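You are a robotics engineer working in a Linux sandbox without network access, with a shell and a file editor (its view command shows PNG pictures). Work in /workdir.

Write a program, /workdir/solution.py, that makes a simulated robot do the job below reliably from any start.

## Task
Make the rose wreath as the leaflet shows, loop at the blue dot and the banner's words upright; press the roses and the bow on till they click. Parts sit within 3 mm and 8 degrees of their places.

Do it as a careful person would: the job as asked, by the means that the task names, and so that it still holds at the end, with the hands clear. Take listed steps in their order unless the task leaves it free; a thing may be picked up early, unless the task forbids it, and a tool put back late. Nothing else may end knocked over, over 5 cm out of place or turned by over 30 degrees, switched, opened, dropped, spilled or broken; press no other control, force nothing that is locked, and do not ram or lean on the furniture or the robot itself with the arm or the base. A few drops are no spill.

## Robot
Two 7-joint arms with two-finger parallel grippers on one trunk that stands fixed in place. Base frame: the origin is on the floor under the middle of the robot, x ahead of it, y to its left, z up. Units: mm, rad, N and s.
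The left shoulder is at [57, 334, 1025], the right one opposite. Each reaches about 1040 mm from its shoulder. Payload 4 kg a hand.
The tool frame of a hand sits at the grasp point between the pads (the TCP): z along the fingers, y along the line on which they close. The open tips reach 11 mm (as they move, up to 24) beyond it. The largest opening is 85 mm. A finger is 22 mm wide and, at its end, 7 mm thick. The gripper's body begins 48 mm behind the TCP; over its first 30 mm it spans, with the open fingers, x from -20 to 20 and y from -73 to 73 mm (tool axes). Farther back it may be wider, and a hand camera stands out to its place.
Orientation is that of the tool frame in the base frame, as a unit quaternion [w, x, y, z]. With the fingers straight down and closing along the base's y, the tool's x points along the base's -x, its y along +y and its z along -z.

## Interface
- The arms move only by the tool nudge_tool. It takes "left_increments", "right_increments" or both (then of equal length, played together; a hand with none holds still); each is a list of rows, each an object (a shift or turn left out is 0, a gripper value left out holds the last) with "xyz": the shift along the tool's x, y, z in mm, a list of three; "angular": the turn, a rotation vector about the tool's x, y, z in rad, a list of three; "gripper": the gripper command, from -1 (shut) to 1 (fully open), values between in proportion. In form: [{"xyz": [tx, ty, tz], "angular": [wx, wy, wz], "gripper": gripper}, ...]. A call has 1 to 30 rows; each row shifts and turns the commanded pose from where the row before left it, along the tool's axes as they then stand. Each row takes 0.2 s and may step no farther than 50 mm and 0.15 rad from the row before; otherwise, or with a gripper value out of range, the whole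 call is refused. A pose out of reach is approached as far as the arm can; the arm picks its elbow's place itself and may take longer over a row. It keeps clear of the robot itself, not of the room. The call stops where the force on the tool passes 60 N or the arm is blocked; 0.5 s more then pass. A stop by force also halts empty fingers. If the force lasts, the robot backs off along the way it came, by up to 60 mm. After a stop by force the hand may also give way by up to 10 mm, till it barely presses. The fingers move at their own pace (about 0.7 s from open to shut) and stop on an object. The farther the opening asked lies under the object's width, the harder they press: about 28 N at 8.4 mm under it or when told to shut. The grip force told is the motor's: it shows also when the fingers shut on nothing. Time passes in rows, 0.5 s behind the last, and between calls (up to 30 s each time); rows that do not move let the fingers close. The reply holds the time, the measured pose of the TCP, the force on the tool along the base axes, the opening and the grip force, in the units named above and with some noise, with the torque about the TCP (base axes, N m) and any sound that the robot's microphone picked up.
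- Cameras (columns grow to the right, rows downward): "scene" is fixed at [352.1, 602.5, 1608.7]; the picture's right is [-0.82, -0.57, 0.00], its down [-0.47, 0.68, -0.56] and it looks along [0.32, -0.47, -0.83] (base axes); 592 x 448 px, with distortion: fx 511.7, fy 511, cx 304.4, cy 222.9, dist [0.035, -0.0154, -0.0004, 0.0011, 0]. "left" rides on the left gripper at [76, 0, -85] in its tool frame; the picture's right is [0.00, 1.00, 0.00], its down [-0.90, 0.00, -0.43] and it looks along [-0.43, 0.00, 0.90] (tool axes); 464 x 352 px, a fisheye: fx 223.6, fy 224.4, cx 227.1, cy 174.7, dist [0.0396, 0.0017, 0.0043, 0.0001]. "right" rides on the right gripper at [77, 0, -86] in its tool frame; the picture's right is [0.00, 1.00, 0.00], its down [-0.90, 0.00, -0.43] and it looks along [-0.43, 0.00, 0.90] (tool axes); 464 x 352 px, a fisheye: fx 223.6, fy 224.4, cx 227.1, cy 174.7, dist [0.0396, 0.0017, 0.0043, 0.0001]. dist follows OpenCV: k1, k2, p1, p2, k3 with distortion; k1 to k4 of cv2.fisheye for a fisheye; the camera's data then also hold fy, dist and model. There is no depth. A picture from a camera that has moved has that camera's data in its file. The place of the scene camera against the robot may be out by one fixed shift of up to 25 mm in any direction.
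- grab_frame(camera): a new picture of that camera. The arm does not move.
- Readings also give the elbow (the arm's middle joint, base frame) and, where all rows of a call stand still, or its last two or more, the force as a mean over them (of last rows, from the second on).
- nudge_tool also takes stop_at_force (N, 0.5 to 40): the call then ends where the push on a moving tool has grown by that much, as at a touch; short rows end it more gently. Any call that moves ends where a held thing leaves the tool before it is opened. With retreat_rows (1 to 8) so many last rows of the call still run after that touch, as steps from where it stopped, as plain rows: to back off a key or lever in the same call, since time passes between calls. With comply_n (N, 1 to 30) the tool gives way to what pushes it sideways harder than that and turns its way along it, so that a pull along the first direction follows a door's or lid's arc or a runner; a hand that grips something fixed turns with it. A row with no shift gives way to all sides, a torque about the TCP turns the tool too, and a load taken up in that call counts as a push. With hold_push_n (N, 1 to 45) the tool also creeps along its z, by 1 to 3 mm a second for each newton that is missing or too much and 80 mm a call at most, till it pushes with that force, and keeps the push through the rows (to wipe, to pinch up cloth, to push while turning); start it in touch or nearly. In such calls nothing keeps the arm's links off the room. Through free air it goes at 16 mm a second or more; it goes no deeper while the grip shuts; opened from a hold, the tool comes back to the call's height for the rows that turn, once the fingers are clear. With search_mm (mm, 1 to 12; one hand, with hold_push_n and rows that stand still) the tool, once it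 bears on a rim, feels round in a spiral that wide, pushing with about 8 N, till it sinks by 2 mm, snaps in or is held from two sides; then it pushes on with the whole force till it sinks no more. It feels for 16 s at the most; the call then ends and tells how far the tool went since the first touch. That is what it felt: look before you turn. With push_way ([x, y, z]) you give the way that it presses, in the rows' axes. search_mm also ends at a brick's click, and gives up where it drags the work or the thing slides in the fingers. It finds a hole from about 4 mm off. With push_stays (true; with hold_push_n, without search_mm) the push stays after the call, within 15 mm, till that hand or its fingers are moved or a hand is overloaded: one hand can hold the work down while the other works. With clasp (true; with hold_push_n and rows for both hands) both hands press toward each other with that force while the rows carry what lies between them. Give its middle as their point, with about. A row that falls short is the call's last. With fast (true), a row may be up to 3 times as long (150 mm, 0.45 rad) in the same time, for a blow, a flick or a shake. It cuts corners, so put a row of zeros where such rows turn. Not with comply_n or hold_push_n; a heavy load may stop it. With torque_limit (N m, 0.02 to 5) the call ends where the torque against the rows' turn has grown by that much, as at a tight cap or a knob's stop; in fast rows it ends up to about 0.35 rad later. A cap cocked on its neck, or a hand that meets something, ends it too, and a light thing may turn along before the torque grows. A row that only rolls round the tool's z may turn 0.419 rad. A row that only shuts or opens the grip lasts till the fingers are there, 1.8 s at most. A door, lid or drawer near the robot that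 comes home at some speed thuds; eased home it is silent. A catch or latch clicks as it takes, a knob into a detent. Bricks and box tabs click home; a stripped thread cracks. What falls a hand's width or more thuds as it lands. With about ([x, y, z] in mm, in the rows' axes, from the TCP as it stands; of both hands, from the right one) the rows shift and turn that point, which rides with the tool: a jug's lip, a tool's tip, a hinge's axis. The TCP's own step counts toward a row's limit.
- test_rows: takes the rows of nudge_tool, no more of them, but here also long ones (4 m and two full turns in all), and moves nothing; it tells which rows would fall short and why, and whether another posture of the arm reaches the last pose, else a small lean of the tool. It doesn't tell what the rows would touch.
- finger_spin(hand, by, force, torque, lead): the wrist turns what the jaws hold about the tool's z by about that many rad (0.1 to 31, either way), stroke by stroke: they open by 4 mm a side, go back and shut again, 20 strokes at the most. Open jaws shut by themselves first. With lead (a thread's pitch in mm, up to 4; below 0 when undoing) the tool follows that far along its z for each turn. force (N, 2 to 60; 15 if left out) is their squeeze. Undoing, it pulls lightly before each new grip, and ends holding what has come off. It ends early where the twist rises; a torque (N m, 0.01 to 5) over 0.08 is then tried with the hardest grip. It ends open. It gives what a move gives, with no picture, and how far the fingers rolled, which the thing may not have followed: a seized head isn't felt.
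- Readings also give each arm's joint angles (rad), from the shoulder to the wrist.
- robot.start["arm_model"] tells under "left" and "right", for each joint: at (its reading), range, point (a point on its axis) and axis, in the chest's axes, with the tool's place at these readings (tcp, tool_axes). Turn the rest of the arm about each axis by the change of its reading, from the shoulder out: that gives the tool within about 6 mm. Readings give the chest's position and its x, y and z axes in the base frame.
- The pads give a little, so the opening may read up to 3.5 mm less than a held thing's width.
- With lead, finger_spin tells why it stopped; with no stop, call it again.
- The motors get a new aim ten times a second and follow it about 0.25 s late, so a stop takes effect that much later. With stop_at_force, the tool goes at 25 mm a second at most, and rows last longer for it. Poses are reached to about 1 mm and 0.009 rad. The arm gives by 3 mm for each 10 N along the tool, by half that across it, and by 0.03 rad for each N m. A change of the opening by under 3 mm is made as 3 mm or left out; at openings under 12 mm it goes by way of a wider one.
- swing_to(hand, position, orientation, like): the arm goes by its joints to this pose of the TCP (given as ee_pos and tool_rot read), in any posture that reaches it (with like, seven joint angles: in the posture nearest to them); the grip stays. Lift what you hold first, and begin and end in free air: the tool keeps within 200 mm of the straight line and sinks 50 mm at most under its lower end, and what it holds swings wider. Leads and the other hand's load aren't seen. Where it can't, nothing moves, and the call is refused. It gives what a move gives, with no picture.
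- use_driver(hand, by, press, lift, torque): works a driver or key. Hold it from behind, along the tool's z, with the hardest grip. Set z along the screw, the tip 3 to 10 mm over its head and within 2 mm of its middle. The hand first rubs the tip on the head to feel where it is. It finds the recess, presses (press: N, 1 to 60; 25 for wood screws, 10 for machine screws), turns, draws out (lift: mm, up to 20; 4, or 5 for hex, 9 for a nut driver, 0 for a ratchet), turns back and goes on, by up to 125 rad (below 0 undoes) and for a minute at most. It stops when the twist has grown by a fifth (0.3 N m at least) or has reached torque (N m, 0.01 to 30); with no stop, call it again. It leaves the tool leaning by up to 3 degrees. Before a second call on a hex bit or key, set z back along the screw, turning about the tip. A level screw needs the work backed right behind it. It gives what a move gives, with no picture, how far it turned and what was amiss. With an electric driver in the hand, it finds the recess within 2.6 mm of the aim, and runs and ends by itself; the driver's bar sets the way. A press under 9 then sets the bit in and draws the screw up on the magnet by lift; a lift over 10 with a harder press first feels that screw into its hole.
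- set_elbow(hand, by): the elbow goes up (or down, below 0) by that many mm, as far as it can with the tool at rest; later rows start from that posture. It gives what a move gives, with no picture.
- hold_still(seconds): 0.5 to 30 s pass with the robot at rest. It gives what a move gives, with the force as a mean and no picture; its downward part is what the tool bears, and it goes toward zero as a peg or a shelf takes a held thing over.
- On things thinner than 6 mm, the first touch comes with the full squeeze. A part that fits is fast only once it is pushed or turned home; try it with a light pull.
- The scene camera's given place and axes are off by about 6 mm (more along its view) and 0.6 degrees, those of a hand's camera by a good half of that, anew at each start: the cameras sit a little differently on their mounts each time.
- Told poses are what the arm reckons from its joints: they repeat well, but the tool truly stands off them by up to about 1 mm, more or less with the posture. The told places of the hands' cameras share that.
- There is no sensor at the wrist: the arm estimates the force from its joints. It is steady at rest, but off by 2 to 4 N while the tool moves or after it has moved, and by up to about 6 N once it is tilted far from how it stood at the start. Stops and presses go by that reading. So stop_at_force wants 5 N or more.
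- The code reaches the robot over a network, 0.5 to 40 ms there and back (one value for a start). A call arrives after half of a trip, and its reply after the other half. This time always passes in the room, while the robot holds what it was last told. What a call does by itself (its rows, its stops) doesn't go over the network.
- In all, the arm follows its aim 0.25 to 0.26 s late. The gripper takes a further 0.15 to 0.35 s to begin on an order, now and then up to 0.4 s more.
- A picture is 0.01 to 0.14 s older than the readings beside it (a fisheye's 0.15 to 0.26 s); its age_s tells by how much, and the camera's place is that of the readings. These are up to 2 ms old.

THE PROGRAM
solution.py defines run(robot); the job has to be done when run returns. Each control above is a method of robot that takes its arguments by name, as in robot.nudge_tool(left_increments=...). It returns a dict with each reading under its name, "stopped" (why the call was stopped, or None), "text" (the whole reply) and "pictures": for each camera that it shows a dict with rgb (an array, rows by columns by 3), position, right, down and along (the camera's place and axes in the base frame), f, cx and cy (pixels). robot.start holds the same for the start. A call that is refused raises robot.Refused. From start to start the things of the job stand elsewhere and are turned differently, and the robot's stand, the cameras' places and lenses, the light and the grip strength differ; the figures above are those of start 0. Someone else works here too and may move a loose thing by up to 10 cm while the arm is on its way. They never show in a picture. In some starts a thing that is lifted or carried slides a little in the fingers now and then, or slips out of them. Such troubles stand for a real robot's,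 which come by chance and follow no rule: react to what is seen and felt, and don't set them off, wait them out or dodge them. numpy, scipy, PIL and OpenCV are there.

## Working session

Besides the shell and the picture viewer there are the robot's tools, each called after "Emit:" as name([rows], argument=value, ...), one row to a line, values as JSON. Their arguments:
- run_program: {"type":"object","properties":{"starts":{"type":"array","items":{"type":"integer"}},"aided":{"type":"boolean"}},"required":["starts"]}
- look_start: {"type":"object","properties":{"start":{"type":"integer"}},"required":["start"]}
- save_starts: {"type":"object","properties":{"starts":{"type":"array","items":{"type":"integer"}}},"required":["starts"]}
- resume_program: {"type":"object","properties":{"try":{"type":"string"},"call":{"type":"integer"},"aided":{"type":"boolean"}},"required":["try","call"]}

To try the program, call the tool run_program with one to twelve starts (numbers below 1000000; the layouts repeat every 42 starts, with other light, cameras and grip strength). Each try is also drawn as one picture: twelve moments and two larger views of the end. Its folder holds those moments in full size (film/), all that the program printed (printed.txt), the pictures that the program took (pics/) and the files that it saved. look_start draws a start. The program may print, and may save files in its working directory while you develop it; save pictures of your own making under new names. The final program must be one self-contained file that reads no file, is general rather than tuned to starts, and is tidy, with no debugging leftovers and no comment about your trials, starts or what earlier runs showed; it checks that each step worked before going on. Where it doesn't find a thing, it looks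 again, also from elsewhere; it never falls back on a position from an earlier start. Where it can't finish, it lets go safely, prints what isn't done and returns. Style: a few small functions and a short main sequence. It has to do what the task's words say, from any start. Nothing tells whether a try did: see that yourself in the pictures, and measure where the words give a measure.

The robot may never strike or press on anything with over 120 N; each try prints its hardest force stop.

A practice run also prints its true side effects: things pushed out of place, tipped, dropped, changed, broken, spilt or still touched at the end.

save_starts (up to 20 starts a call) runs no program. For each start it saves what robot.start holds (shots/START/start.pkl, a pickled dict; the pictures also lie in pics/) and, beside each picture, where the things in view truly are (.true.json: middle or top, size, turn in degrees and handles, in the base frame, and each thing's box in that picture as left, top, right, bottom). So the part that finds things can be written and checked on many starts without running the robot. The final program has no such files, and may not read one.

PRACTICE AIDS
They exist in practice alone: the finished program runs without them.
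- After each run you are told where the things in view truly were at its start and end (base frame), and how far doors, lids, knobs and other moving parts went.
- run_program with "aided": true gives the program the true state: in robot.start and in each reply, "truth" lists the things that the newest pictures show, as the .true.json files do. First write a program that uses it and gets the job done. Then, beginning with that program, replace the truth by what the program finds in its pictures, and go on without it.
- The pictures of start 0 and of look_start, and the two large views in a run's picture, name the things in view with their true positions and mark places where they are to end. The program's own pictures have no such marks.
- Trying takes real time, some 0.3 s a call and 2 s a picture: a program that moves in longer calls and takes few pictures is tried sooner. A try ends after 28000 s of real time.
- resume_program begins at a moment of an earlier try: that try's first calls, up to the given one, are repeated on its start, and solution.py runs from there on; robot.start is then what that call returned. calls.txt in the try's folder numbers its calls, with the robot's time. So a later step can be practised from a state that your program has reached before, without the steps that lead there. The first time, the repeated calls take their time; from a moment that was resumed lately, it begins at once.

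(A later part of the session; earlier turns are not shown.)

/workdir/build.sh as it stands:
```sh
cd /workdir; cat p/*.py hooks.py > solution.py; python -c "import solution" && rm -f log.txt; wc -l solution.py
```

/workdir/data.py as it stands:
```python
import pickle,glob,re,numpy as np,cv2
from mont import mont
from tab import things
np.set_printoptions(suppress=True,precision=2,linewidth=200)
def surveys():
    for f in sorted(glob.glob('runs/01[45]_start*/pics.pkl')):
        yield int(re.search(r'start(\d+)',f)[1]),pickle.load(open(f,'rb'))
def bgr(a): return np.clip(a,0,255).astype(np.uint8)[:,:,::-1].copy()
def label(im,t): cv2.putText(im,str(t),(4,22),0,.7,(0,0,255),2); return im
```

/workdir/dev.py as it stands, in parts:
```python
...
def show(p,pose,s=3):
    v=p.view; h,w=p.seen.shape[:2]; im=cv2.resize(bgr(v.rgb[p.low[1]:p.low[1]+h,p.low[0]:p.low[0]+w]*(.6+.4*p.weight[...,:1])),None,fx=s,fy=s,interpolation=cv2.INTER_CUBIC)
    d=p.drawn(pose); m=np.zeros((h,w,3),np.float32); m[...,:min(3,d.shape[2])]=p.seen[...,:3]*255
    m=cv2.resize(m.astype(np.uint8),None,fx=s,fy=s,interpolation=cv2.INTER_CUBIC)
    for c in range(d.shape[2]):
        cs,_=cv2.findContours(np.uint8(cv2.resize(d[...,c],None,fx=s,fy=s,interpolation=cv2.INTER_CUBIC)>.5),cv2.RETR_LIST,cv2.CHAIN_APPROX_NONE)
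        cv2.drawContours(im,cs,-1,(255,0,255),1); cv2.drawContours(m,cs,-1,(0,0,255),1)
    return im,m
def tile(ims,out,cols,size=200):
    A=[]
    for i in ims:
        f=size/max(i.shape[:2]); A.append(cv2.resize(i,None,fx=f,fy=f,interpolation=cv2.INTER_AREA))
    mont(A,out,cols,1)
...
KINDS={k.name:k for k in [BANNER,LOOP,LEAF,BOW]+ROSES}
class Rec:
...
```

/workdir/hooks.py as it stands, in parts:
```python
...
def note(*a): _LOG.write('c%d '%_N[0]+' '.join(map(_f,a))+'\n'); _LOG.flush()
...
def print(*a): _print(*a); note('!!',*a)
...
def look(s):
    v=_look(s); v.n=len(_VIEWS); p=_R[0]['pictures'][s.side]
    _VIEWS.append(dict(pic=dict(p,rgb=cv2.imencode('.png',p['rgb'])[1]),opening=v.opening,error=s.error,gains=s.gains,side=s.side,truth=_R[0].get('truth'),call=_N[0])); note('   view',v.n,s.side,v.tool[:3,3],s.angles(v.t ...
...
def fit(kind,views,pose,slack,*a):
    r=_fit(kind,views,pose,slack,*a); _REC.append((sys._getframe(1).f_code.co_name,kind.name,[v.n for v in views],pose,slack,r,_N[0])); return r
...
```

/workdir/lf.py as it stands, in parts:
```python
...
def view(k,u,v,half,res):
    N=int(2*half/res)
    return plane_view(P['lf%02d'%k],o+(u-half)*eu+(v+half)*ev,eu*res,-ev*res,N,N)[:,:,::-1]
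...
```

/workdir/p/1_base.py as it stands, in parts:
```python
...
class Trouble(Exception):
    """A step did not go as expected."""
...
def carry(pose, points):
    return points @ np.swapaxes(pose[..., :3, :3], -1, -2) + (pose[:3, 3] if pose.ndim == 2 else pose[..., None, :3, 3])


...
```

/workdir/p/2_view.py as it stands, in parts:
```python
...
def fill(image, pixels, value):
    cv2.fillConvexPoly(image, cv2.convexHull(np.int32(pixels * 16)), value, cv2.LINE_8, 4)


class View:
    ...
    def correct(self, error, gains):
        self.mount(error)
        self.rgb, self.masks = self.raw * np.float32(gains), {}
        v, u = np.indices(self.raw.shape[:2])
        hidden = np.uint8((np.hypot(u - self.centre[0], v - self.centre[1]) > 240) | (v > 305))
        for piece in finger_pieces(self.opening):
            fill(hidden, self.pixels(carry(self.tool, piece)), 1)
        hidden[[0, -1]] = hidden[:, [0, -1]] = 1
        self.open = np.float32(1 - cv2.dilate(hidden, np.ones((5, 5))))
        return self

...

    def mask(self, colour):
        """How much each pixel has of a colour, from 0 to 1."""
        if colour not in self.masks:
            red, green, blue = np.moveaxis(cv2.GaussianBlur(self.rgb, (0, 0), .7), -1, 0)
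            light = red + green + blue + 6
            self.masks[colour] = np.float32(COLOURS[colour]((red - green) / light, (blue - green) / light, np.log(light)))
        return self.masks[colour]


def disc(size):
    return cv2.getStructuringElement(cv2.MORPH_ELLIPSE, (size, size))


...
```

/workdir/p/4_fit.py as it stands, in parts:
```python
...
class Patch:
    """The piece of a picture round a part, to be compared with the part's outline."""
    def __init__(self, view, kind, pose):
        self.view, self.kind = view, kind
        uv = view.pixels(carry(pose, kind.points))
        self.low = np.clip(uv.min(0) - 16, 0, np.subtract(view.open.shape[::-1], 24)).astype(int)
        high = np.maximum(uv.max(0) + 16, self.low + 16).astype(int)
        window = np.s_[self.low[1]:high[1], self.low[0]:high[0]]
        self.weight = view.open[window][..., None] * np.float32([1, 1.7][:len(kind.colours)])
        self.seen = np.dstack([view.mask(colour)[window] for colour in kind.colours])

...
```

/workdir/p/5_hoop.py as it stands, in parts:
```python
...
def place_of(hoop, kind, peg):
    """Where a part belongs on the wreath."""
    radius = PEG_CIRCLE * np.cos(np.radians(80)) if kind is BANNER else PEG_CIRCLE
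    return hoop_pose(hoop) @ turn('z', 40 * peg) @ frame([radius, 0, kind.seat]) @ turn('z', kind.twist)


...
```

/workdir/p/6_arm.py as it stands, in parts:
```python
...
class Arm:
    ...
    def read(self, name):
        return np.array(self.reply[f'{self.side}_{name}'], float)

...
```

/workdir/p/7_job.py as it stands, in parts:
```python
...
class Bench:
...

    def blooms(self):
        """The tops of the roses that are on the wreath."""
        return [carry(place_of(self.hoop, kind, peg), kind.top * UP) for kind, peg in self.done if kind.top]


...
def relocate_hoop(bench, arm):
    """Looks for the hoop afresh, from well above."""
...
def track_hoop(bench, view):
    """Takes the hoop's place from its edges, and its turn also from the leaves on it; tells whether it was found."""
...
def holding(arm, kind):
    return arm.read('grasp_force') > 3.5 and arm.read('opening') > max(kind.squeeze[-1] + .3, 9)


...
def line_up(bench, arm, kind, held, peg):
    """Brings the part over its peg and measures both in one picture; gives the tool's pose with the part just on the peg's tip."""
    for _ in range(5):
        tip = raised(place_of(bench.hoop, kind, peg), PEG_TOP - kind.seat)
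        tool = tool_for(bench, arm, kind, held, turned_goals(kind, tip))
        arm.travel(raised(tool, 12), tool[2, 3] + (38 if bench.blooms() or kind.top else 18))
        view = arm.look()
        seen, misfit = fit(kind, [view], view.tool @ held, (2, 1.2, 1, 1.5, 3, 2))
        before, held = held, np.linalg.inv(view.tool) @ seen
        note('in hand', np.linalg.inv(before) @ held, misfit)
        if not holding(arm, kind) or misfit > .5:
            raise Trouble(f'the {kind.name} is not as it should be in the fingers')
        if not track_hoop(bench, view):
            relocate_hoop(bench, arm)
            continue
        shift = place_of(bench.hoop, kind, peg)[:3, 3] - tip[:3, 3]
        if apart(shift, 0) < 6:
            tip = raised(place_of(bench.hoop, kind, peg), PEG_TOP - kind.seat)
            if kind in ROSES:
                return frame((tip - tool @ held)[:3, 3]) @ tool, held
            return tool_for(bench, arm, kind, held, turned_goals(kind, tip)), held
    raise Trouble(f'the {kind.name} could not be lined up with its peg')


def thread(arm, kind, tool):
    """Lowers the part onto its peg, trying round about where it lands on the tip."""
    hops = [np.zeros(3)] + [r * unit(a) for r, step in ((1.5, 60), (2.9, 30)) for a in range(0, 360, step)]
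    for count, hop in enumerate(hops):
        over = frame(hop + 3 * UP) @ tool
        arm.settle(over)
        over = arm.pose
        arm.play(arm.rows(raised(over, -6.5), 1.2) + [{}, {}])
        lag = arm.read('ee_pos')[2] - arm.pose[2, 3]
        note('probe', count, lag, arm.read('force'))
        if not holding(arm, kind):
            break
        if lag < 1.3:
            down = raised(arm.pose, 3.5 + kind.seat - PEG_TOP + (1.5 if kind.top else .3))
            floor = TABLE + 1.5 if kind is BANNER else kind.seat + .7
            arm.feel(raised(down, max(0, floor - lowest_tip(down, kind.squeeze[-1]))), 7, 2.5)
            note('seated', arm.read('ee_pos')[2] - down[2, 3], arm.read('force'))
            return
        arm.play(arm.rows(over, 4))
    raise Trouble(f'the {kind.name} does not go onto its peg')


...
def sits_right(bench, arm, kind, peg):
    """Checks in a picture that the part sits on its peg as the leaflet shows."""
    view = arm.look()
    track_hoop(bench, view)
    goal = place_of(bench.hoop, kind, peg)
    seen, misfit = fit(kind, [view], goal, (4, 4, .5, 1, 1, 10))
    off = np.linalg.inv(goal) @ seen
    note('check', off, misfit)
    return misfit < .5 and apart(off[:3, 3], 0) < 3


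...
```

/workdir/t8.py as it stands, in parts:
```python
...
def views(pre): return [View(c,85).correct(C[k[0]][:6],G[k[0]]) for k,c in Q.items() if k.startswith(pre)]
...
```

Emit:
run_program(starts=[32,0,2,3])

```text
start 32: the program ran to its end; ended at 933 s after 704 calls; force stops 0; side effects: none; picture: runs/020_start32/film.png
truly, at the start (base frame, mm): wreath hoop middle [525.0, 8.0, 765.0], turned -89.0 degrees; greeting banner middle [635.0, 305.0, 769.0], turned -90.0 degrees; hanging loop middle [541.0, 216.0, 769.0], turned 180.0 degrees; leaf pair middle [425.0, 397.0, 768.0], turned -90.0 degrees; leaf pair middle [425.0, 305.0, 768.0], turned -90.0 degrees; leaf pair middle [425.0, 213.0, 768.0], turned -90.0 degrees; leaf pair middle [483.0, 397.0, 768.0], turned -90.0 degrees; leaf pair middle [483.0, 305.0, 768.0], turned -90.0 degrees; leaf pair middle [483.0, 213.0, 768.0], turned -90.0 degrees; leaf pair middle [541.0, 397.0, 768.0], turned -90.0 degrees; leaf pair middle [541.0, 305.0, 768.0], turned -90.0 degrees; wreath rose middle [519.0, -267.0, 774.0], turned -171.0 degrees; wreath rose middle [443.0, -190.0, 774.0], turned 103.0 degrees; wreath rose middle [672.0, -290.0, 774.0], turned 139.0 degrees; wreath rose middle [464.0, -396.0, 774.0], turned -61.0 degrees; wreath rose middle [551.0, -370.0, 774.0], turned -90.0 degrees
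truly, at the end (base frame, mm): wreath hoop middle [524.0, 3.0, 765.0], turned -88.0 degrees; greeting banner middle [540.0, 4.0, 761.0], turned -88.0 degrees; hanging loop middle [635.0, 7.0, 765.0], turned -88.0 degrees; leaf pair middle [437.0, -31.0, 767.0], turned -139.0 degrees; leaf pair middle [435.0, 32.0, 767.0], turned -177.0 degrees; leaf pair middle [474.0, 82.0, 767.0], turned -38.0 degrees; leaf pair middle [479.0, -79.0, 767.0], turned -98.0 degrees; leaf pair middle [542.0, -88.0, 767.0], turned -58.0 degrees; leaf pair middle [597.0, -55.0, 767.0], turned -19.0 degrees; leaf pair middle [592.0, 65.0, 767.0], turned -118.0 degrees; leaf pair middle [536.0, 95.0, 767.0], turned 102.0 degrees; wreath rose middle [593.0, 65.0, 789.0], turned -139.0 degrees; wreath rose middle [437.0, -31.0, 789.0], turned 127.0 degrees; wreath rose middle [597.0, -54.0, 789.0], turned 158.0 degrees; wreath rose middle [435.0, 32.0, 789.0], turned -86.0 degrees; wreath rose middle [537.0, 95.0, 789.0], turned -41.0 degrees
red rose, peg 4: the red rose did not click
red rose, peg 7: no loose red rose is to be seen
red rose, peg 7: no loose red rose is to be seen
red rose, peg 7: no loose red rose is to be seen
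red rose, peg 7: no loose red rose is to be seen
red rose, peg 7: no loose red rose is to be seen
red rose, peg 7: no loose red rose is to be seen
red rose, peg 7: no loose red rose is to be seen
Stopped: the red rose for peg 7 could not be put on

start 0: the program ran to its end; ended at 490 s after 337 calls; force stops 0; side effects: none; picture: runs/020_start0/film.png
truly, at the start (base frame, mm): wreath hoop middle [693.0, 67.0, 765.0], turned -90.0 degrees; greeting banner middle [790.0, 344.0, 769.0], turned -93.0 degrees; hanging loop middle [691.0, 260.0, 769.0], turned 177.0 degrees; leaf pair middle [585.0, 447.0, 768.0], turned -93.0 degrees; leaf pair middle [580.0, 355.0, 768.0], turned -93.0 degrees; leaf pair middle [575.0, 263.0, 768.0], turned -93.0 degrees; leaf pair middle [643.0, 444.0, 768.0], turned -93.0 degrees; leaf pair middle [638.0, 352.0, 768.0], turned -93.0 degrees; leaf pair middle [633.0, 260.0, 768.0], turned -93.0 degrees; leaf pair middle [701.0, 441.0, 768.0], turned -93.0 degrees; leaf pair middle [696.0, 349.0, 768.0], turned -93.0 degrees; wreath rose middle [674.0, -269.0, 774.0], turned 123.0 degrees; wreath rose middle [574.0, -117.0, 774.0], turned 135.0 degrees; wreath rose middle [833.0, -239.0, 774.0], turned 122.0 degrees; wreath rose middle [586.0, -329.0, 774.0], turned -95.0 degrees; wreath rose middle [662.0, -356.0, 774.0], turned -17.0 degrees
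truly, at the end (base frame, mm): wreath hoop middle [673.0, 64.0, 765.0], turned -92.0 degrees; greeting banner middle [689.0, 64.0, 761.0], turned -92.0 degrees; hanging loop middle [785.0, 60.0, 765.0], turned -92.0 degrees; leaf pair middle [742.0, 2.0, 767.0], turned -23.0 degrees; leaf pair middle [686.0, -28.0, 767.0], turned -62.0 degrees; leaf pair middle [624.0, -15.0, 767.0], turned -102.0 degrees; leaf pair middle [746.0, 121.0, 767.0], turned 58.0 degrees; leaf pair middle [585.0, 34.0, 767.0], turned -142.0 degrees; leaf pair middle [692.0, 155.0, 767.0], turned -81.0 degrees; leaf pair middle [629.0, 145.0, 767.0], turned -42.0 degrees; wreath rose middle [746.0, 122.0, 791.0], turned 23.0 degrees; wreath rose middle [574.0, -117.0, 774.0], turned 135.0 degrees; wreath rose middle [833.0, -239.0, 774.0], turned 122.0 degrees; wreath rose middle [586.0, -329.0, 774.0], turned -95.0 degrees; wreath rose middle [662.0, -356.0, 774.0], turned -17.0 degrees; wreath rose middle [765.0, -109.0, 774.0], turned -48.0 degrees
white rose, peg 1: the right arm did not get to [747. 120. 845.]
white rose, peg 1: the right arm did not get to [ 775. -115.  890.]
white rose, peg 1: the right hand can not look at [ 943. -168.  784.]
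white rose, peg 1: the right hand can not look at [1018. -312.  784.]
white rose, peg 1: the right hand can not look at [916.  57. 784.]
white rose, peg 1: the right arm did not get to [ 760. -126.  819.]
white rose, peg 1: the right hand can not look at [ 943. -168.  784.]
Stopped: the white rose for peg 1 could not be put on

start 2: the program ran to its end; ended at 13 s after 9 calls; force stops 0; side effects: none; picture: runs/020_start2/film.png
truly, at the start (base frame, mm): wreath hoop middle [519.0, -136.0, 765.0], turned -93.0 degrees; greeting banner middle [649.0, 158.0, 769.0], turned -88.0 degrees; hanging loop middle [557.0, 66.0, 769.0], turned -178.0 degrees; leaf pair middle [436.0, 244.0, 768.0], turned -88.0 degrees; leaf pair middle [439.0, 152.0, 768.0], turned -88.0 degrees; leaf pair middle [441.0, 60.0, 768.0], turned -88.0 degrees; leaf pair middle [494.0, 246.0, 768.0], turned -88.0 degrees; leaf pair middle [497.0, 154.0, 768.0], turned -88.0 degrees; leaf pair middle [499.0, 62.0, 768.0], turned -88.0 degrees; leaf pair middle [552.0, 247.0, 768.0], turned -88.0 degrees; leaf pair middle [555.0, 155.0, 768.0], turned -88.0 degrees; wreath rose middle [559.0, -482.0, 774.0], turned -108.0 degrees; wreath rose middle [402.0, -351.0, 774.0], turned 127.0 degrees; wreath rose middle [594.0, -383.0, 774.0], turned 169.0 degrees; wreath rose middle [399.0, -509.0, 774.0], turned 176.0 degrees; wreath rose middle [533.0, -570.0, 774.0], turned -132.0 degrees
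truly, at the end (base frame, mm): wreath hoop middle [519.0, -136.0, 765.0], turned -93.0 degrees; greeting banner middle [649.0, 158.0, 769.0], turned -88.0 degrees; hanging loop middle [557.0, 66.0, 769.0], turned -178.0 degrees; leaf pair middle [436.0, 244.0, 768.0], turned -88.0 degrees; leaf pair middle [439.0, 152.0, 768.0], turned -88.0 degrees; leaf pair middle [441.0, 60.0, 768.0], turned -88.0 degrees; leaf pair middle [494.0, 246.0, 768.0], turned -88.0 degrees; leaf pair middle [497.0, 154.0, 768.0], turned -88.0 degrees; leaf pair middle [499.0, 62.0, 768.0], turned -88.0 degrees; leaf pair middle [552.0, 247.0, 768.0], turned -88.0 degrees; leaf pair middle [555.0, 155.0, 768.0], turned -88.0 degrees; wreath rose middle [559.0, -482.0, 774.0], turned -108.0 degrees; wreath rose middle [402.0, -351.0, 774.0], turned 127.0 degrees; wreath rose middle [594.0, -383.0, 774.0], turned 169.0 degrees; wreath rose middle [399.0, -509.0, 774.0], turned 176.0 degrees; wreath rose middle [533.0, -570.0, 774.0], turned -132.0 degrees
Stopped: the right arm did not get to [ 529. -160.  960.]

start 3: the program ran to its end; ended at 13 s after 9 calls; force stops 0; side effects: none; picture: runs/020_start3/film.png
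truly, at the start (base frame, mm): wreath hoop middle [659.0, 62.0, 765.0], turned -89.0 degrees; greeting banner middle [735.0, 355.0, 769.0], turned -90.0 degrees; hanging loop middle [641.0, 266.0, 769.0], turned 180.0 degrees; leaf pair middle [525.0, 447.0, 768.0], turned -90.0 degrees; leaf pair middle [525.0, 355.0, 768.0], turned -90.0 degrees; leaf pair middle [525.0, 263.0, 768.0], turned -90.0 degrees; leaf pair middle [583.0, 447.0, 768.0], turned -90.0 degrees; leaf pair middle [583.0, 355.0, 768.0], turned -90.0 degrees; leaf pair middle [583.0, 263.0, 768.0], turned -90.0 degrees; leaf pair middle [641.0, 447.0, 768.0], turned -90.0 degrees; leaf pair middle [641.0, 355.0, 768.0], turned -90.0 degrees; wreath rose middle [645.0, -245.0, 774.0], turned -90.0 degrees; wreath rose middle [526.0, -107.0, 774.0], turned 78.0 degrees; wreath rose middle [817.0, -225.0, 765.0], turned -64.0 degrees; wreath rose middle [585.0, -401.0, 765.0], turned -175.0 degrees; wreath rose middle [652.0, -374.0, 774.0], turned 83.0 degrees
truly, at the end (base frame, mm): wreath hoop middle [659.0, 62.0, 765.0], turned -89.0 degrees; greeting banner middle [735.0, 355.0, 769.0], turned -90.0 degrees; hanging loop middle [641.0, 266.0, 769.0], turned 180.0 degrees; leaf pair middle [525.0, 447.0, 768.0], turned -90.0 degrees; leaf pair middle [525.0, 355.0, 768.0], turned -90.0 degrees; leaf pair middle [525.0, 263.0, 768.0], turned -90.0 degrees; leaf pair middle [583.0, 447.0, 768.0], turned -90.0 degrees; leaf pair middle [583.0, 355.0, 768.0], turned -90.0 degrees; leaf pair middle [583.0, 263.0, 768.0], turned -90.0 degrees; leaf pair middle [641.0, 447.0, 768.0], turned -90.0 degrees; leaf pair middle [641.0, 355.0, 768.0], turned -90.0 degrees; wreath rose middle [645.0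, -245.0, 774.0], turned -90.0 degrees; wreath rose middle [526.0, -107.0, 774.0], turned 78.0 degrees; wreath rose middle [817.0, -225.0, 765.0], turned -64.0 degrees; wreath rose middle [585.0, -401.0, 765.0], turned -175.0 degrees; wreath rose middle [652.0, -374.0, 774.0], turned 83.0 degrees
Stopped: the left arm did not get to [649.  52. 962.]
```

```bash
cd /workdir && for s in 2 3; do cat runs/020_start$s/log.txt; tail -5 runs/020_start$s/calls.txt | cut -c1-300; done; grep -A60 "===== red rose 4" runs/020_start32/log.txt | grep -v "view\|turns" | cut -c1-150 | head -40;  grep -A70 "===== white rose 1" runs/020_start0/log.txt | grep -v "turns" | cut -c1-150
```

```text
c2    view 0 left [520.3 299.8 1000.3] [15.0 -0.1 -0.2]
c4    view 1 right [519.4 -299.2 999.1] [-14.9 0.1 -0.2]
c7    event None None OOR
c7 !! Stopped: the right arm did not get to [ 529. -160.  960.]
c9 end t 12.80
5 5.5 s nudge_tool
6 7.5 s nudge_tool
7 9.6 s nudge_tool
8 10.7 s nudge_tool
9 12.8 s nudge_tool
c2    view 0 left [519.7 299.6 1000.9] [15.1 -0.1 -0.0]
c4    view 1 right [520.1 -299.8 999.4] [-14.8 -0.1 0.1]
c7    event None None OOR
c7 !! Stopped: the left arm did not get to [649.  52. 962.]
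c9 end t 12.90
5 5.4 s nudge_tool
6 7.3 s nudge_tool
7 9.6 s nudge_tool
8 11.8 s nudge_tool
9 12.9 s nudge_tool
c436 ===== red rose 4 t 605.70
c439 plan red rose <579.6 -161.1 759.4|-1.8 -1.2 -0.0> 0.02 True 0.03 [-16.8 -0.0 0.0]
c441 plan red rose <579.5 -161.6 756.0|-2.7 -0.0 0.0> 0.04 True 0.01 [-17.7 -0.0 0.0]
c446 gripped 42.90 11.60
c449 in hand <2.7 -2.3 0.3|0.3 -3.8 -1.6> 0.31
c449 hoop [97] [524.3 6.9 0.1] 71
c451 probe 0 2.98 [0.9 0.3 4.4]
c456 probe 1 0.20 [1.4 0.3 -0.6]
c457 seated 0.10 [1.7 0.3 -0.6]
c462 press 7 -7.20 [1.2 0.4 -0.3] 0
c463 press 10 -10.50 [1.0 0.7 -0.6] 0
c464 press 13 -13.10 [0.5 0.8 -0.2] 0
c465 press 16 -16.80 [0.9 0.2 -0.2] 0
c466 press 19 -19.00 [1.0 -0.1 -0.5] 0
c467 !! red rose, peg 4: the red rose did not click
c471 plan red rose <463.8 -394.4 759.2|48.1 -0.2 0.1> 0.02 True 0.11 [-56.9 -0.0 0.0]
c473 plan red rose <463.6 -394.5 756.0|48.3 -0.0 -0.0> 0.04 True 0.00 [-56.7 -0.0 0.0]
c478 gripped 42.90 11.10
c481 in hand <-1.9 -2.2 1.0|0.9 1.7 -1.4> 0.32
c481 hoop [100] [523.3 5.8 0.6] 71
c485 probe 0 3.92 [-0.3 0.3 5.4]
c490 probe 1 3.72 [0.6 -1.1 6.6]
c495 probe 2 3.59 [-0.3 0.2 4.2]
c499 probe 3 3.41 [0.5 0.7 4.7]
c502 probe 4 3.56 [0.4 1.0 6.3]
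c507 probe 5 4.04 [0.1 0.8 5.6]
c510 probe 6 3.85 [0.0 0.3 5.7]
c513 probe 7 3.51 [0.9 0.6 5.9]
c516 probe 8 3.35 [0.9 1.1 6.1]
c521 probe 9 2.80 [1.5 1.3 3.4]
c524 probe 10 2.63 [1.4 1.9 3.2]
c527 probe 11 2.77 [1.7 1.8 3.9]
c531 probe 12 -0.47 [-1.1 0.2 -0.4]
c532 seated 2.53 [-1.8 -0.9 3.6]
c537 press 7 -0.10 [0.4 -0.6 10.5] 0
c538    event None snap 
c538 press 10 -1.10 [0.7 -1.8 14.4] 1
c541 hoop [101] [524.2 5.7 0.6] 85
c541 check <1.7 3.1 -0.1|7.3 -0.2 0.2> 0.58
c541 ===== red rose 7 t 750.10
c244 ===== white rose 1 t 362.80
c248    view 60 right [638.2 -202.7 920.3] [-45.0 -0.1 0.1]
c250    view 61 right [756.5 -162.5 922.4] [-44.9 20.0 -0.0]
c252    view 62 right [757.4 -323.5 922.3] [-44.9 19.9 -0.0]
c254    view 63 right [638.3 -363.4 919.8] [-45.1 0.0 0.1]
c257    view 64 right [705.3 -302.1 880.0] [-45.0 -0.0 0.0]
c257 plan white rose <673.8 -269.8 757.0|16.4 0.1 -0.5> 0.02 True 9.41 [-43.6 -20.0 0.0]
c259    view 65 right [683.6 -278.9 819.3] [-43.5 -20.1 0.0]
c259 plan white rose <673.4 -269.3 756.0|16.8 0.0 -0.0> 0.03 True 9.38 [-43.2 -20.0 -0.0]
c264 gripped 41.60 5.10
c267    view 66 right [745.4 118.3 824.7] [-142.2 -19.9 0.5]
c267 in hand <1.2 -0.2 0.6|1.1 -2.3 -0.6> 0.19
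c267 hoop [66] [674.9 64.8 357.2] 50
c270 probe 0 0.18 [0.9 0.9 0.9]
c271 seated 0.28 [0.4 1.1 0.2]
c275    event None None OOR
c275 !! white rose, peg 1: the right arm did not get to [747. 120. 845.]
c278    event None None OOR
c278 !! white rose, peg 1: the right arm did not get to [ 775. -115.  890.]
c282    view 67 right [383.5 -277.8 885.9] [-120.5 9.8 0.1]
c285    view 68 right [366.5 -517.7 878.5] [-120.5 -0.1 0.1]
c286 !! white rose, peg 1: the right hand can not look at [ 943. -168.  784.]
c288 !! white rose, peg 1: the right hand can not look at [1018. -312.  784.]
c292    view 69 right [822.3 -392.4 888.9] [-30.6 20.1 -0.0]
c292 plan white rose <785.6 -389.0 756.1|58.4 -15.5 5.8> 0.29 False 0.77 [-47.0 0.3 13.5]
c294    view 70 right [778.3 -403.6 819.0] [-47.0 0.1 13.4]
c297    view 71 right [431.1 -418.2 879.2] [-46.9 0.2 0.2]
c300    view 72 right [503.0 -509.0 879.3] [-61.9 -0.1 0.0]
c303    view 73 right [520.8 -433.7 880.5] [-61.9 -0.1 0.1]
c304 !! white rose, peg 1: the right hand can not look at [916.  57. 784.]
c308    view 74 right [448.1 -379.7 880.0] [-61.9 -0.0 0.1]
c308 plan white rose <392.9 -449.7 754.8|12.8 -0.9 2.2> 0.30 True 3.50 [-92.2 -25.0 0.0]
c310    view 75 right [391.9 -468.2 811.7] [-92.3 -25.1 -0.1]
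c313    view 76 right [613.8 -213.6 920.1] [-92.0 -0.0 -0.2]
c315    view 77 right [755.6 -167.4 921.8] [-32.4 20.0 -0.0]
c317    view 78 right [755.1 -327.4 922.7] [-32.4 20.0 -0.0]
c319    view 79 right [618.8 -342.6 923.1] [-32.2 10.1 0.1]
c322    view 80 right [775.6 -114.1 889.0] [-17.1 20.0 -0.3]
c322 plan white rose <763.7 -112.1 757.8|65.8 3.6 -4.0> 0.10 True 3.95 [-99.2 -25.0 0.0]
c323    event None None OOR
c323 !! white rose, peg 1: the right arm did not get to [ 760. -126.  819.]
c324    event None None OOR
c327    view 81 right [389.1 -141.5 881.2] [-40.2 0.1 -0.0]
c330    view 82 right [499.3 -558.3 886.2] [-55.3 9.8 -0.3]
c333    view 83 right [446.7 -289.8 880.7] [-55.2 -0.3 -0.1]
c334 !! white rose, peg 1: the right hand can not look at [ 943. -168.  784.]
c335 !! Stopped: the white rose for peg 1 could not be put on
c337 end t 490.10
```

```bash
cd /workdir && cat > t18.py <<'E'
from dev import *
import sys
for run in sys.argv[1:]:
    R=Rec(run); A=[]
    for f in R.fits:
        if f[0]=='line_up' and ('rose' in f[1] or f[1]=='bow'):
            v=R.v(f[2][0]); a=np.linalg.inv(v.tool)@f[3]; b=np.linalg.inv(v.tool)@f[5][0]
            print(run,f[6],f[1],a[:3,3],(b-a)[:3,3],'%.2f'%f[5][1])
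            A+=show(Patch(v,KINDS[f[1]],f[5][0]),f[5][0])
    print(R.views[-1]['error'])
tile(A,'v/a.png',8)
E
python t18.py 019 020_start0 020_start32 | grep -v "^019 [45][1-9]"; grep -A3 "def _put\|OOR" hooks.py | head
```

```text
019 299 white rose [ 0.24  0.04 34.51] [-0.61 -0.36  0.07] 0.31
019 329 white rose [-0.39 -0.16 34.38] [-1.   -0.75 -0.56] 0.42
019 381 pink rose [ 0.03  0.   34.58] [-0.28 -0.84  0.18] 0.26
019 408 pink rose [ 0.96 -0.04 34.38] [-1.38 -0.12 -0.3 ] 0.09
019 500 pink rose [-1.43  0.23 33.79] [-0.06 -0.12  0.04] 0.11
019 603 pink rose [-2.    0.6  34.19] [-0.1   0.08  0.16] 0.13
019 607 pink rose [-2.11  0.69 34.35] [-0.13  0.03  0.09] 0.12
019 611 pink rose [-2.23  0.72 34.43] [-0.04 -0.02  0.1 ] 0.13
019 633 pink rose [-0.13  0.04 33.98] [-1.72  0.45 -0.59] 0.13
019 637 pink rose [-1.85  0.49 33.39] [-0.08 -0.11  0.07] 0.12
019 641 pink rose [-1.93  0.38 33.46] [-0.11  0.01  0.06] 0.12
019 645 pink rose [-2.03  0.4  33.52] [-0.07  0.05  0.13] 0.11
019 649 pink rose [-2.1   0.45 33.65] [-0.11 -0.01  0.09] 0.11
[-1.99  1.06  0.32 -0.31 -0.49 -0.01]
020_start0 267 white rose [-9.64 -0.07 32.78] [-0.56  0.94 -0.83] 0.19
[ 4.   -0.04 -2.29 -0.48 -0.99 -0.27]
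020_start32 266 white rose [-0.26 -0.   34.8 ] [-0.57 -0.09  0.06] 0.22
020_start32 294 white rose [-0.55  0.02 34.68] [-0.53 -0.18 -0.11] 0.43
020_start32 326 pink rose [ 0.02 -0.02 34.28] [-0.26 -1.13  0.11] 0.14
020_start32 363 pink rose [ 0.47 -0.06 34.59] [-1.51  0.03 -0.09] 0.19
020_start32 392 yellow rose [-5.1   0.06 34.15] [-0.16  0.41  0.47] 0.24
020_start32 421 yellow rose [-0.05  0.07 35.11] [-1.13 -0.13  0.53] 0.06
020_start32 449 red rose [-0.49  0.06 34.28] [-3.23 -1.49 -0.27] 0.31
020_start32 481 red rose [-0.2   0.03 34.2 ] [-2.62 -1.22 -1.01] 0.32
[-1.46  1.    0.88 -0.42 -0.65  0.29]
            if n!='grab_frame' and n!='test_rows' and (r.get('stopped') or 'heard' in r or 'out of reach' in r['text']): note('   event',r.get('stopped'),r.get('heard'),'OOR'*('out of reach' in r['text']))
            return r
        return f
_VIEWS=[]
```

View /workdir/v/a.png

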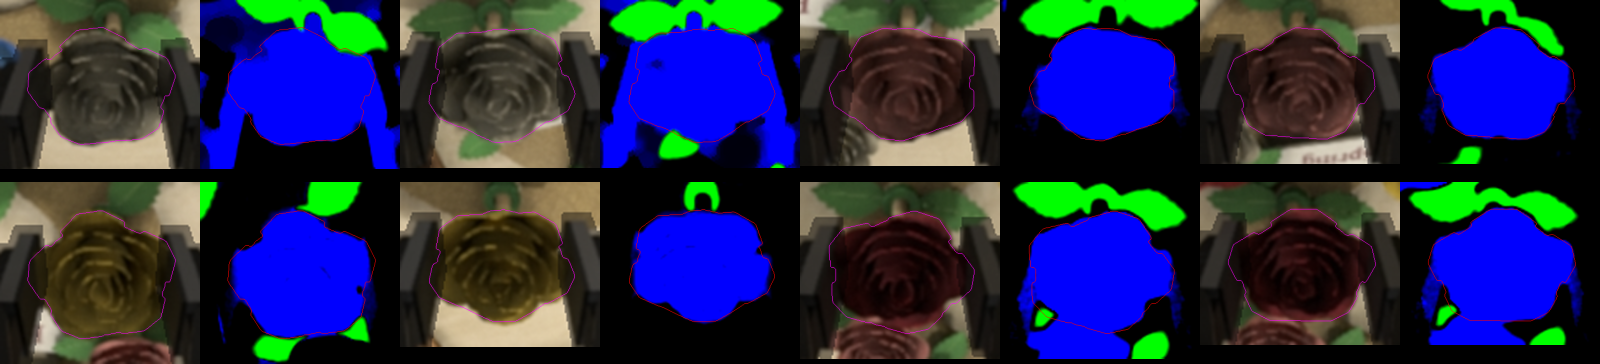

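```bash
cd /workdir && python - <<'E'
s=open('hooks.py').read()
s=s.replace("""'OOR'*('out of reach' in r['text']))""","""('OOR '+' '.join(l for l in r['text'].split('\\n') if 'out of reach' in l)[:400]+str(r['left_joint angles'])+str(r['right_joint angles']))*('out of reach' in r['text']))""")
open('hooks.py','w').write(s)
s=open('p/2_view.py').read()
s=s.replace("self.rgb, self.masks = self.raw * np.float32(gains), {}","self.rgb, self.masks, self.taken = self.raw * np.float32(gains), {}, {}")
s=s.replace('''    def mask(self, colour):''','''    def disregard(self, kind, pose):
        """Marks where a known part shows, so that its colours are not taken for another part's."""
        pixels = self.pixels(carry(pose, kind.points))
        for span, index in kind.spans:
            if index is not None:
                fill(self.taken.setdefault(kind.colours[index], np.zeros_like(self.open)), pixels[span], 1)

    def clear(self, colour):
        """Where a colour can tell something of a loose part."""
        return self.open * (1 - cv2.dilate(self.taken.get(colour, 0 * self.open), disc(9)))

    def mask(self, colour):''')
open('p/2_view.py','w').write(s)
s=open('p/4_fit.py').read()
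s=s.replace("self.weight = view.open[window][..., None] * np.float32([1, 1.7][:len(kind.colours)])","self.weight = np.dstack([view.clear(colour)[window] * weight for colour, weight in zip(kind.colours, (1, 1.7))])")
open('p/4_fit.py','w').write(s)
s=open('p/7_job.py').read()
s=s.replace('''    def blooms(self):''','''    def without_done(self, view):
        for kind, peg in self.done:
            view.disregard(kind, place_of(self.hoop, kind, peg))
        return view

    def blooms(self):''')
s=s.replace('''        view = arm.look()
        seen, misfit = fit(kind, [view], view.tool @ held, (2, 1.2, 1, 1.5, 3, 2))
        before, held = held, np.linalg.inv(view.tool) @ seen
        note('in hand', np.linalg.inv(before) @ held, misfit)
        if not holding(arm, kind) or misfit > .5:
            raise Trouble(f'the {kind.name} is not as it should be in the fingers')
        if not track_hoop(bench, view):
            relocate_hoop(bench, arm)
            continue
''','''        view = arm.look()
        if not track_hoop(bench, view):
            relocate_hoop(bench, arm)
            continue
        seen, misfit = fit(kind, [bench.without_done(view)], view.tool @ held, (2, 1.2, 1, 1.5, 3, 2))
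        before, held = held, np.linalg.inv(view.tool) @ seen
        note('in hand', (held - before)[:3, 3], np.linalg.inv(before) @ held, misfit)
        if not holding(arm, kind) or misfit > .5:
            raise Trouble(f'the {kind.name} is not as it should be in the fingers')
''')
s=s.replace("seen, misfit = fit(kind, [view], goal, (4, 4, .5, 1, 1, 10))","seen, misfit = fit(kind, [bench.without_done(view)], goal, (4, 4, .5, 1, 1, 10))")
s=s.replace("note('probe', count, lag, arm.read('force'))","note('probe', count, hop @ tool[:3, :3], lag, arm.read('force'))")
open('p/7_job.py','w').write(s)
E
sh build.sh
```

```text
1094 solution.py
```

Emit:
run_program(starts=[2,3])

```text
start 2: the program ran to its end; ended at 13 s after 9 calls; force stops 0; side effects: none; picture: runs/021_start2/film.png
truly, at the start (base frame, mm): wreath hoop middle [519.0, -136.0, 765.0], turned -93.0 degrees; greeting banner middle [649.0, 158.0, 769.0], turned -88.0 degrees; hanging loop middle [557.0, 66.0, 769.0], turned -178.0 degrees; leaf pair middle [436.0, 244.0, 768.0], turned -88.0 degrees; leaf pair middle [439.0, 152.0, 768.0], turned -88.0 degrees; leaf pair middle [441.0, 60.0, 768.0], turned -88.0 degrees; leaf pair middle [494.0, 246.0, 768.0], turned -88.0 degrees; leaf pair middle [497.0, 154.0, 768.0], turned -88.0 degrees; leaf pair middle [499.0, 62.0, 768.0], turned -88.0 degrees; leaf pair middle [552.0, 247.0, 768.0], turned -88.0 degrees; leaf pair middle [555.0, 155.0, 768.0], turned -88.0 degrees; wreath rose middle [559.0, -482.0, 774.0], turned -108.0 degrees; wreath rose middle [402.0, -351.0, 774.0], turned 127.0 degrees; wreath rose middle [594.0, -383.0, 774.0], turned 169.0 degrees; wreath rose middle [399.0, -509.0, 774.0], turned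 176.0 degrees; wreath rose middle [533.0, -570.0, 774.0], turned -132.0 degrees
truly, at the end (base frame, mm): wreath hoop middle [519.0, -136.0, 765.0], turned -93.0 degrees; greeting banner middle [649.0, 158.0, 769.0], turned -88.0 degrees; hanging loop middle [557.0, 66.0, 769.0], turned -178.0 degrees; leaf pair middle [436.0, 244.0, 768.0], turned -88.0 degrees; leaf pair middle [439.0, 152.0, 768.0], turned -88.0 degrees; leaf pair middle [441.0, 60.0, 768.0], turned -88.0 degrees; leaf pair middle [494.0, 246.0, 768.0], turned -88.0 degrees; leaf pair middle [497.0, 154.0, 768.0], turned -88.0 degrees; leaf pair middle [499.0, 62.0, 768.0], turned -88.0 degrees; leaf pair middle [552.0, 247.0, 768.0], turned -88.0 degrees; leaf pair middle [555.0, 155.0, 768.0], turned -88.0 degrees; wreath rose middle [559.0, -482.0, 774.0], turned -108.0 degrees; wreath rose middle [402.0, -351.0, 774.0], turned 127.0 degrees; wreath rose middle [594.0, -383.0, 774.0], turned 169.0 degrees; wreath rose middle [399.0, -509.0, 774.0], turned 176.0 degrees; wreath rose middle [533.0, -570.0, 774.0], turned -132.0 degrees
Stopped: the right arm did not get to [ 532. -160.  960.]

start 3: the program ran to its end; ended at 13 s after 9 calls; force stops 0; side effects: none; picture: runs/021_start3/film.png
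truly, at the start (base frame, mm): wreath hoop middle [659.0, 62.0, 765.0], turned -89.0 degrees; greeting banner middle [735.0, 355.0, 769.0], turned -90.0 degrees; hanging loop middle [641.0, 266.0, 769.0], turned 180.0 degrees; leaf pair middle [525.0, 447.0, 768.0], turned -90.0 degrees; leaf pair middle [525.0, 355.0, 768.0], turned -90.0 degrees; leaf pair middle [525.0, 263.0, 768.0], turned -90.0 degrees; leaf pair middle [583.0, 447.0, 768.0], turned -90.0 degrees; leaf pair middle [583.0, 355.0, 768.0], turned -90.0 degrees; leaf pair middle [583.0, 263.0, 768.0], turned -90.0 degrees; leaf pair middle [641.0, 447.0, 768.0], turned -90.0 degrees; leaf pair middle [641.0, 355.0, 768.0], turned -90.0 degrees; wreath rose middle [645.0, -245.0, 774.0], turned -90.0 degrees; wreath rose middle [526.0, -107.0, 774.0], turned 78.0 degrees; wreath rose middle [817.0, -225.0, 765.0], turned -64.0 degrees; wreath rose middle [585.0, -401.0, 765.0], turned -175.0 degrees; wreath rose middle [652.0, -374.0, 774.0], turned 83.0 degrees
truly, at the end (base frame, mm): wreath hoop middle [659.0, 62.0, 765.0], turned -89.0 degrees; greeting banner middle [735.0, 355.0, 769.0], turned -90.0 degrees; hanging loop middle [641.0, 266.0, 769.0], turned 180.0 degrees; leaf pair middle [525.0, 447.0, 768.0], turned -90.0 degrees; leaf pair middle [525.0, 355.0, 768.0], turned -90.0 degrees; leaf pair middle [525.0, 263.0, 768.0], turned -90.0 degrees; leaf pair middle [583.0, 447.0, 768.0], turned -90.0 degrees; leaf pair middle [583.0, 355.0, 768.0], turned -90.0 degrees; leaf pair middle [583.0, 263.0, 768.0], turned -90.0 degrees; leaf pair middle [641.0, 447.0, 768.0], turned -90.0 degrees; leaf pair middle [641.0, 355.0, 768.0], turned -90.0 degrees; wreath rose middle [645.0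, -245.0, 774.0], turned -90.0 degrees; wreath rose middle [526.0, -107.0, 774.0], turned 78.0 degrees; wreath rose middle [817.0, -225.0, 765.0], turned -64.0 degrees; wreath rose middle [585.0, -401.0, 765.0], turned -175.0 degrees; wreath rose middle [652.0, -374.0, 774.0], turned 83.0 degrees
Stopped: the left arm did not get to [649.  52. 962.]
```

```bash
cd /workdir; cat runs/021_start[23]/log.txt
```

```text
c2    view 0 left [520.0 300.0 1000.1] [14.9 0.1 -0.1]
c4    view 1 right [519.9 -299.3 999.3] [-14.8 0.1 -0.2]
c7    event None None OOR right hand out of reach, approached as far as the arm can: row 6 (row 6: joint 6, 7 at its end (1 is at the shoulder); short by 32.0 mm and 0.0 rad)[-0.527, 0.232, -0.25, 1.758, 0.059, 1.161, 2.618][0.915, 1.283, 2.089, 1.613, -1.222, 2.053, -3.067]
c7 !! Stopped: the right arm did not get to [ 532. -160.  960.]
c9 end t 12.60
c2    view 0 left [519.9 299.9 1000.8] [14.9 -0.1 -0.1]
c4    view 1 right [520.2 -299.4 999.5] [-15.0 0.1 -0.3]
c7    event None None OOR left hand out of reach, approached as far as the arm can: row 6 (row 6: joint 6, 7 at its end (1 is at the shoulder); short by 22.0 mm and 0.017 rad)[0.862, 1.319, 2.159, 1.566, -1.286, 2.049, -3.058][-0.634, 0.244, -0.386, 1.754, 0.099, 1.164, 2.576]
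c7 !! Stopped: the left arm did not get to [649.  52. 962.]
c9 end t 12.70
```

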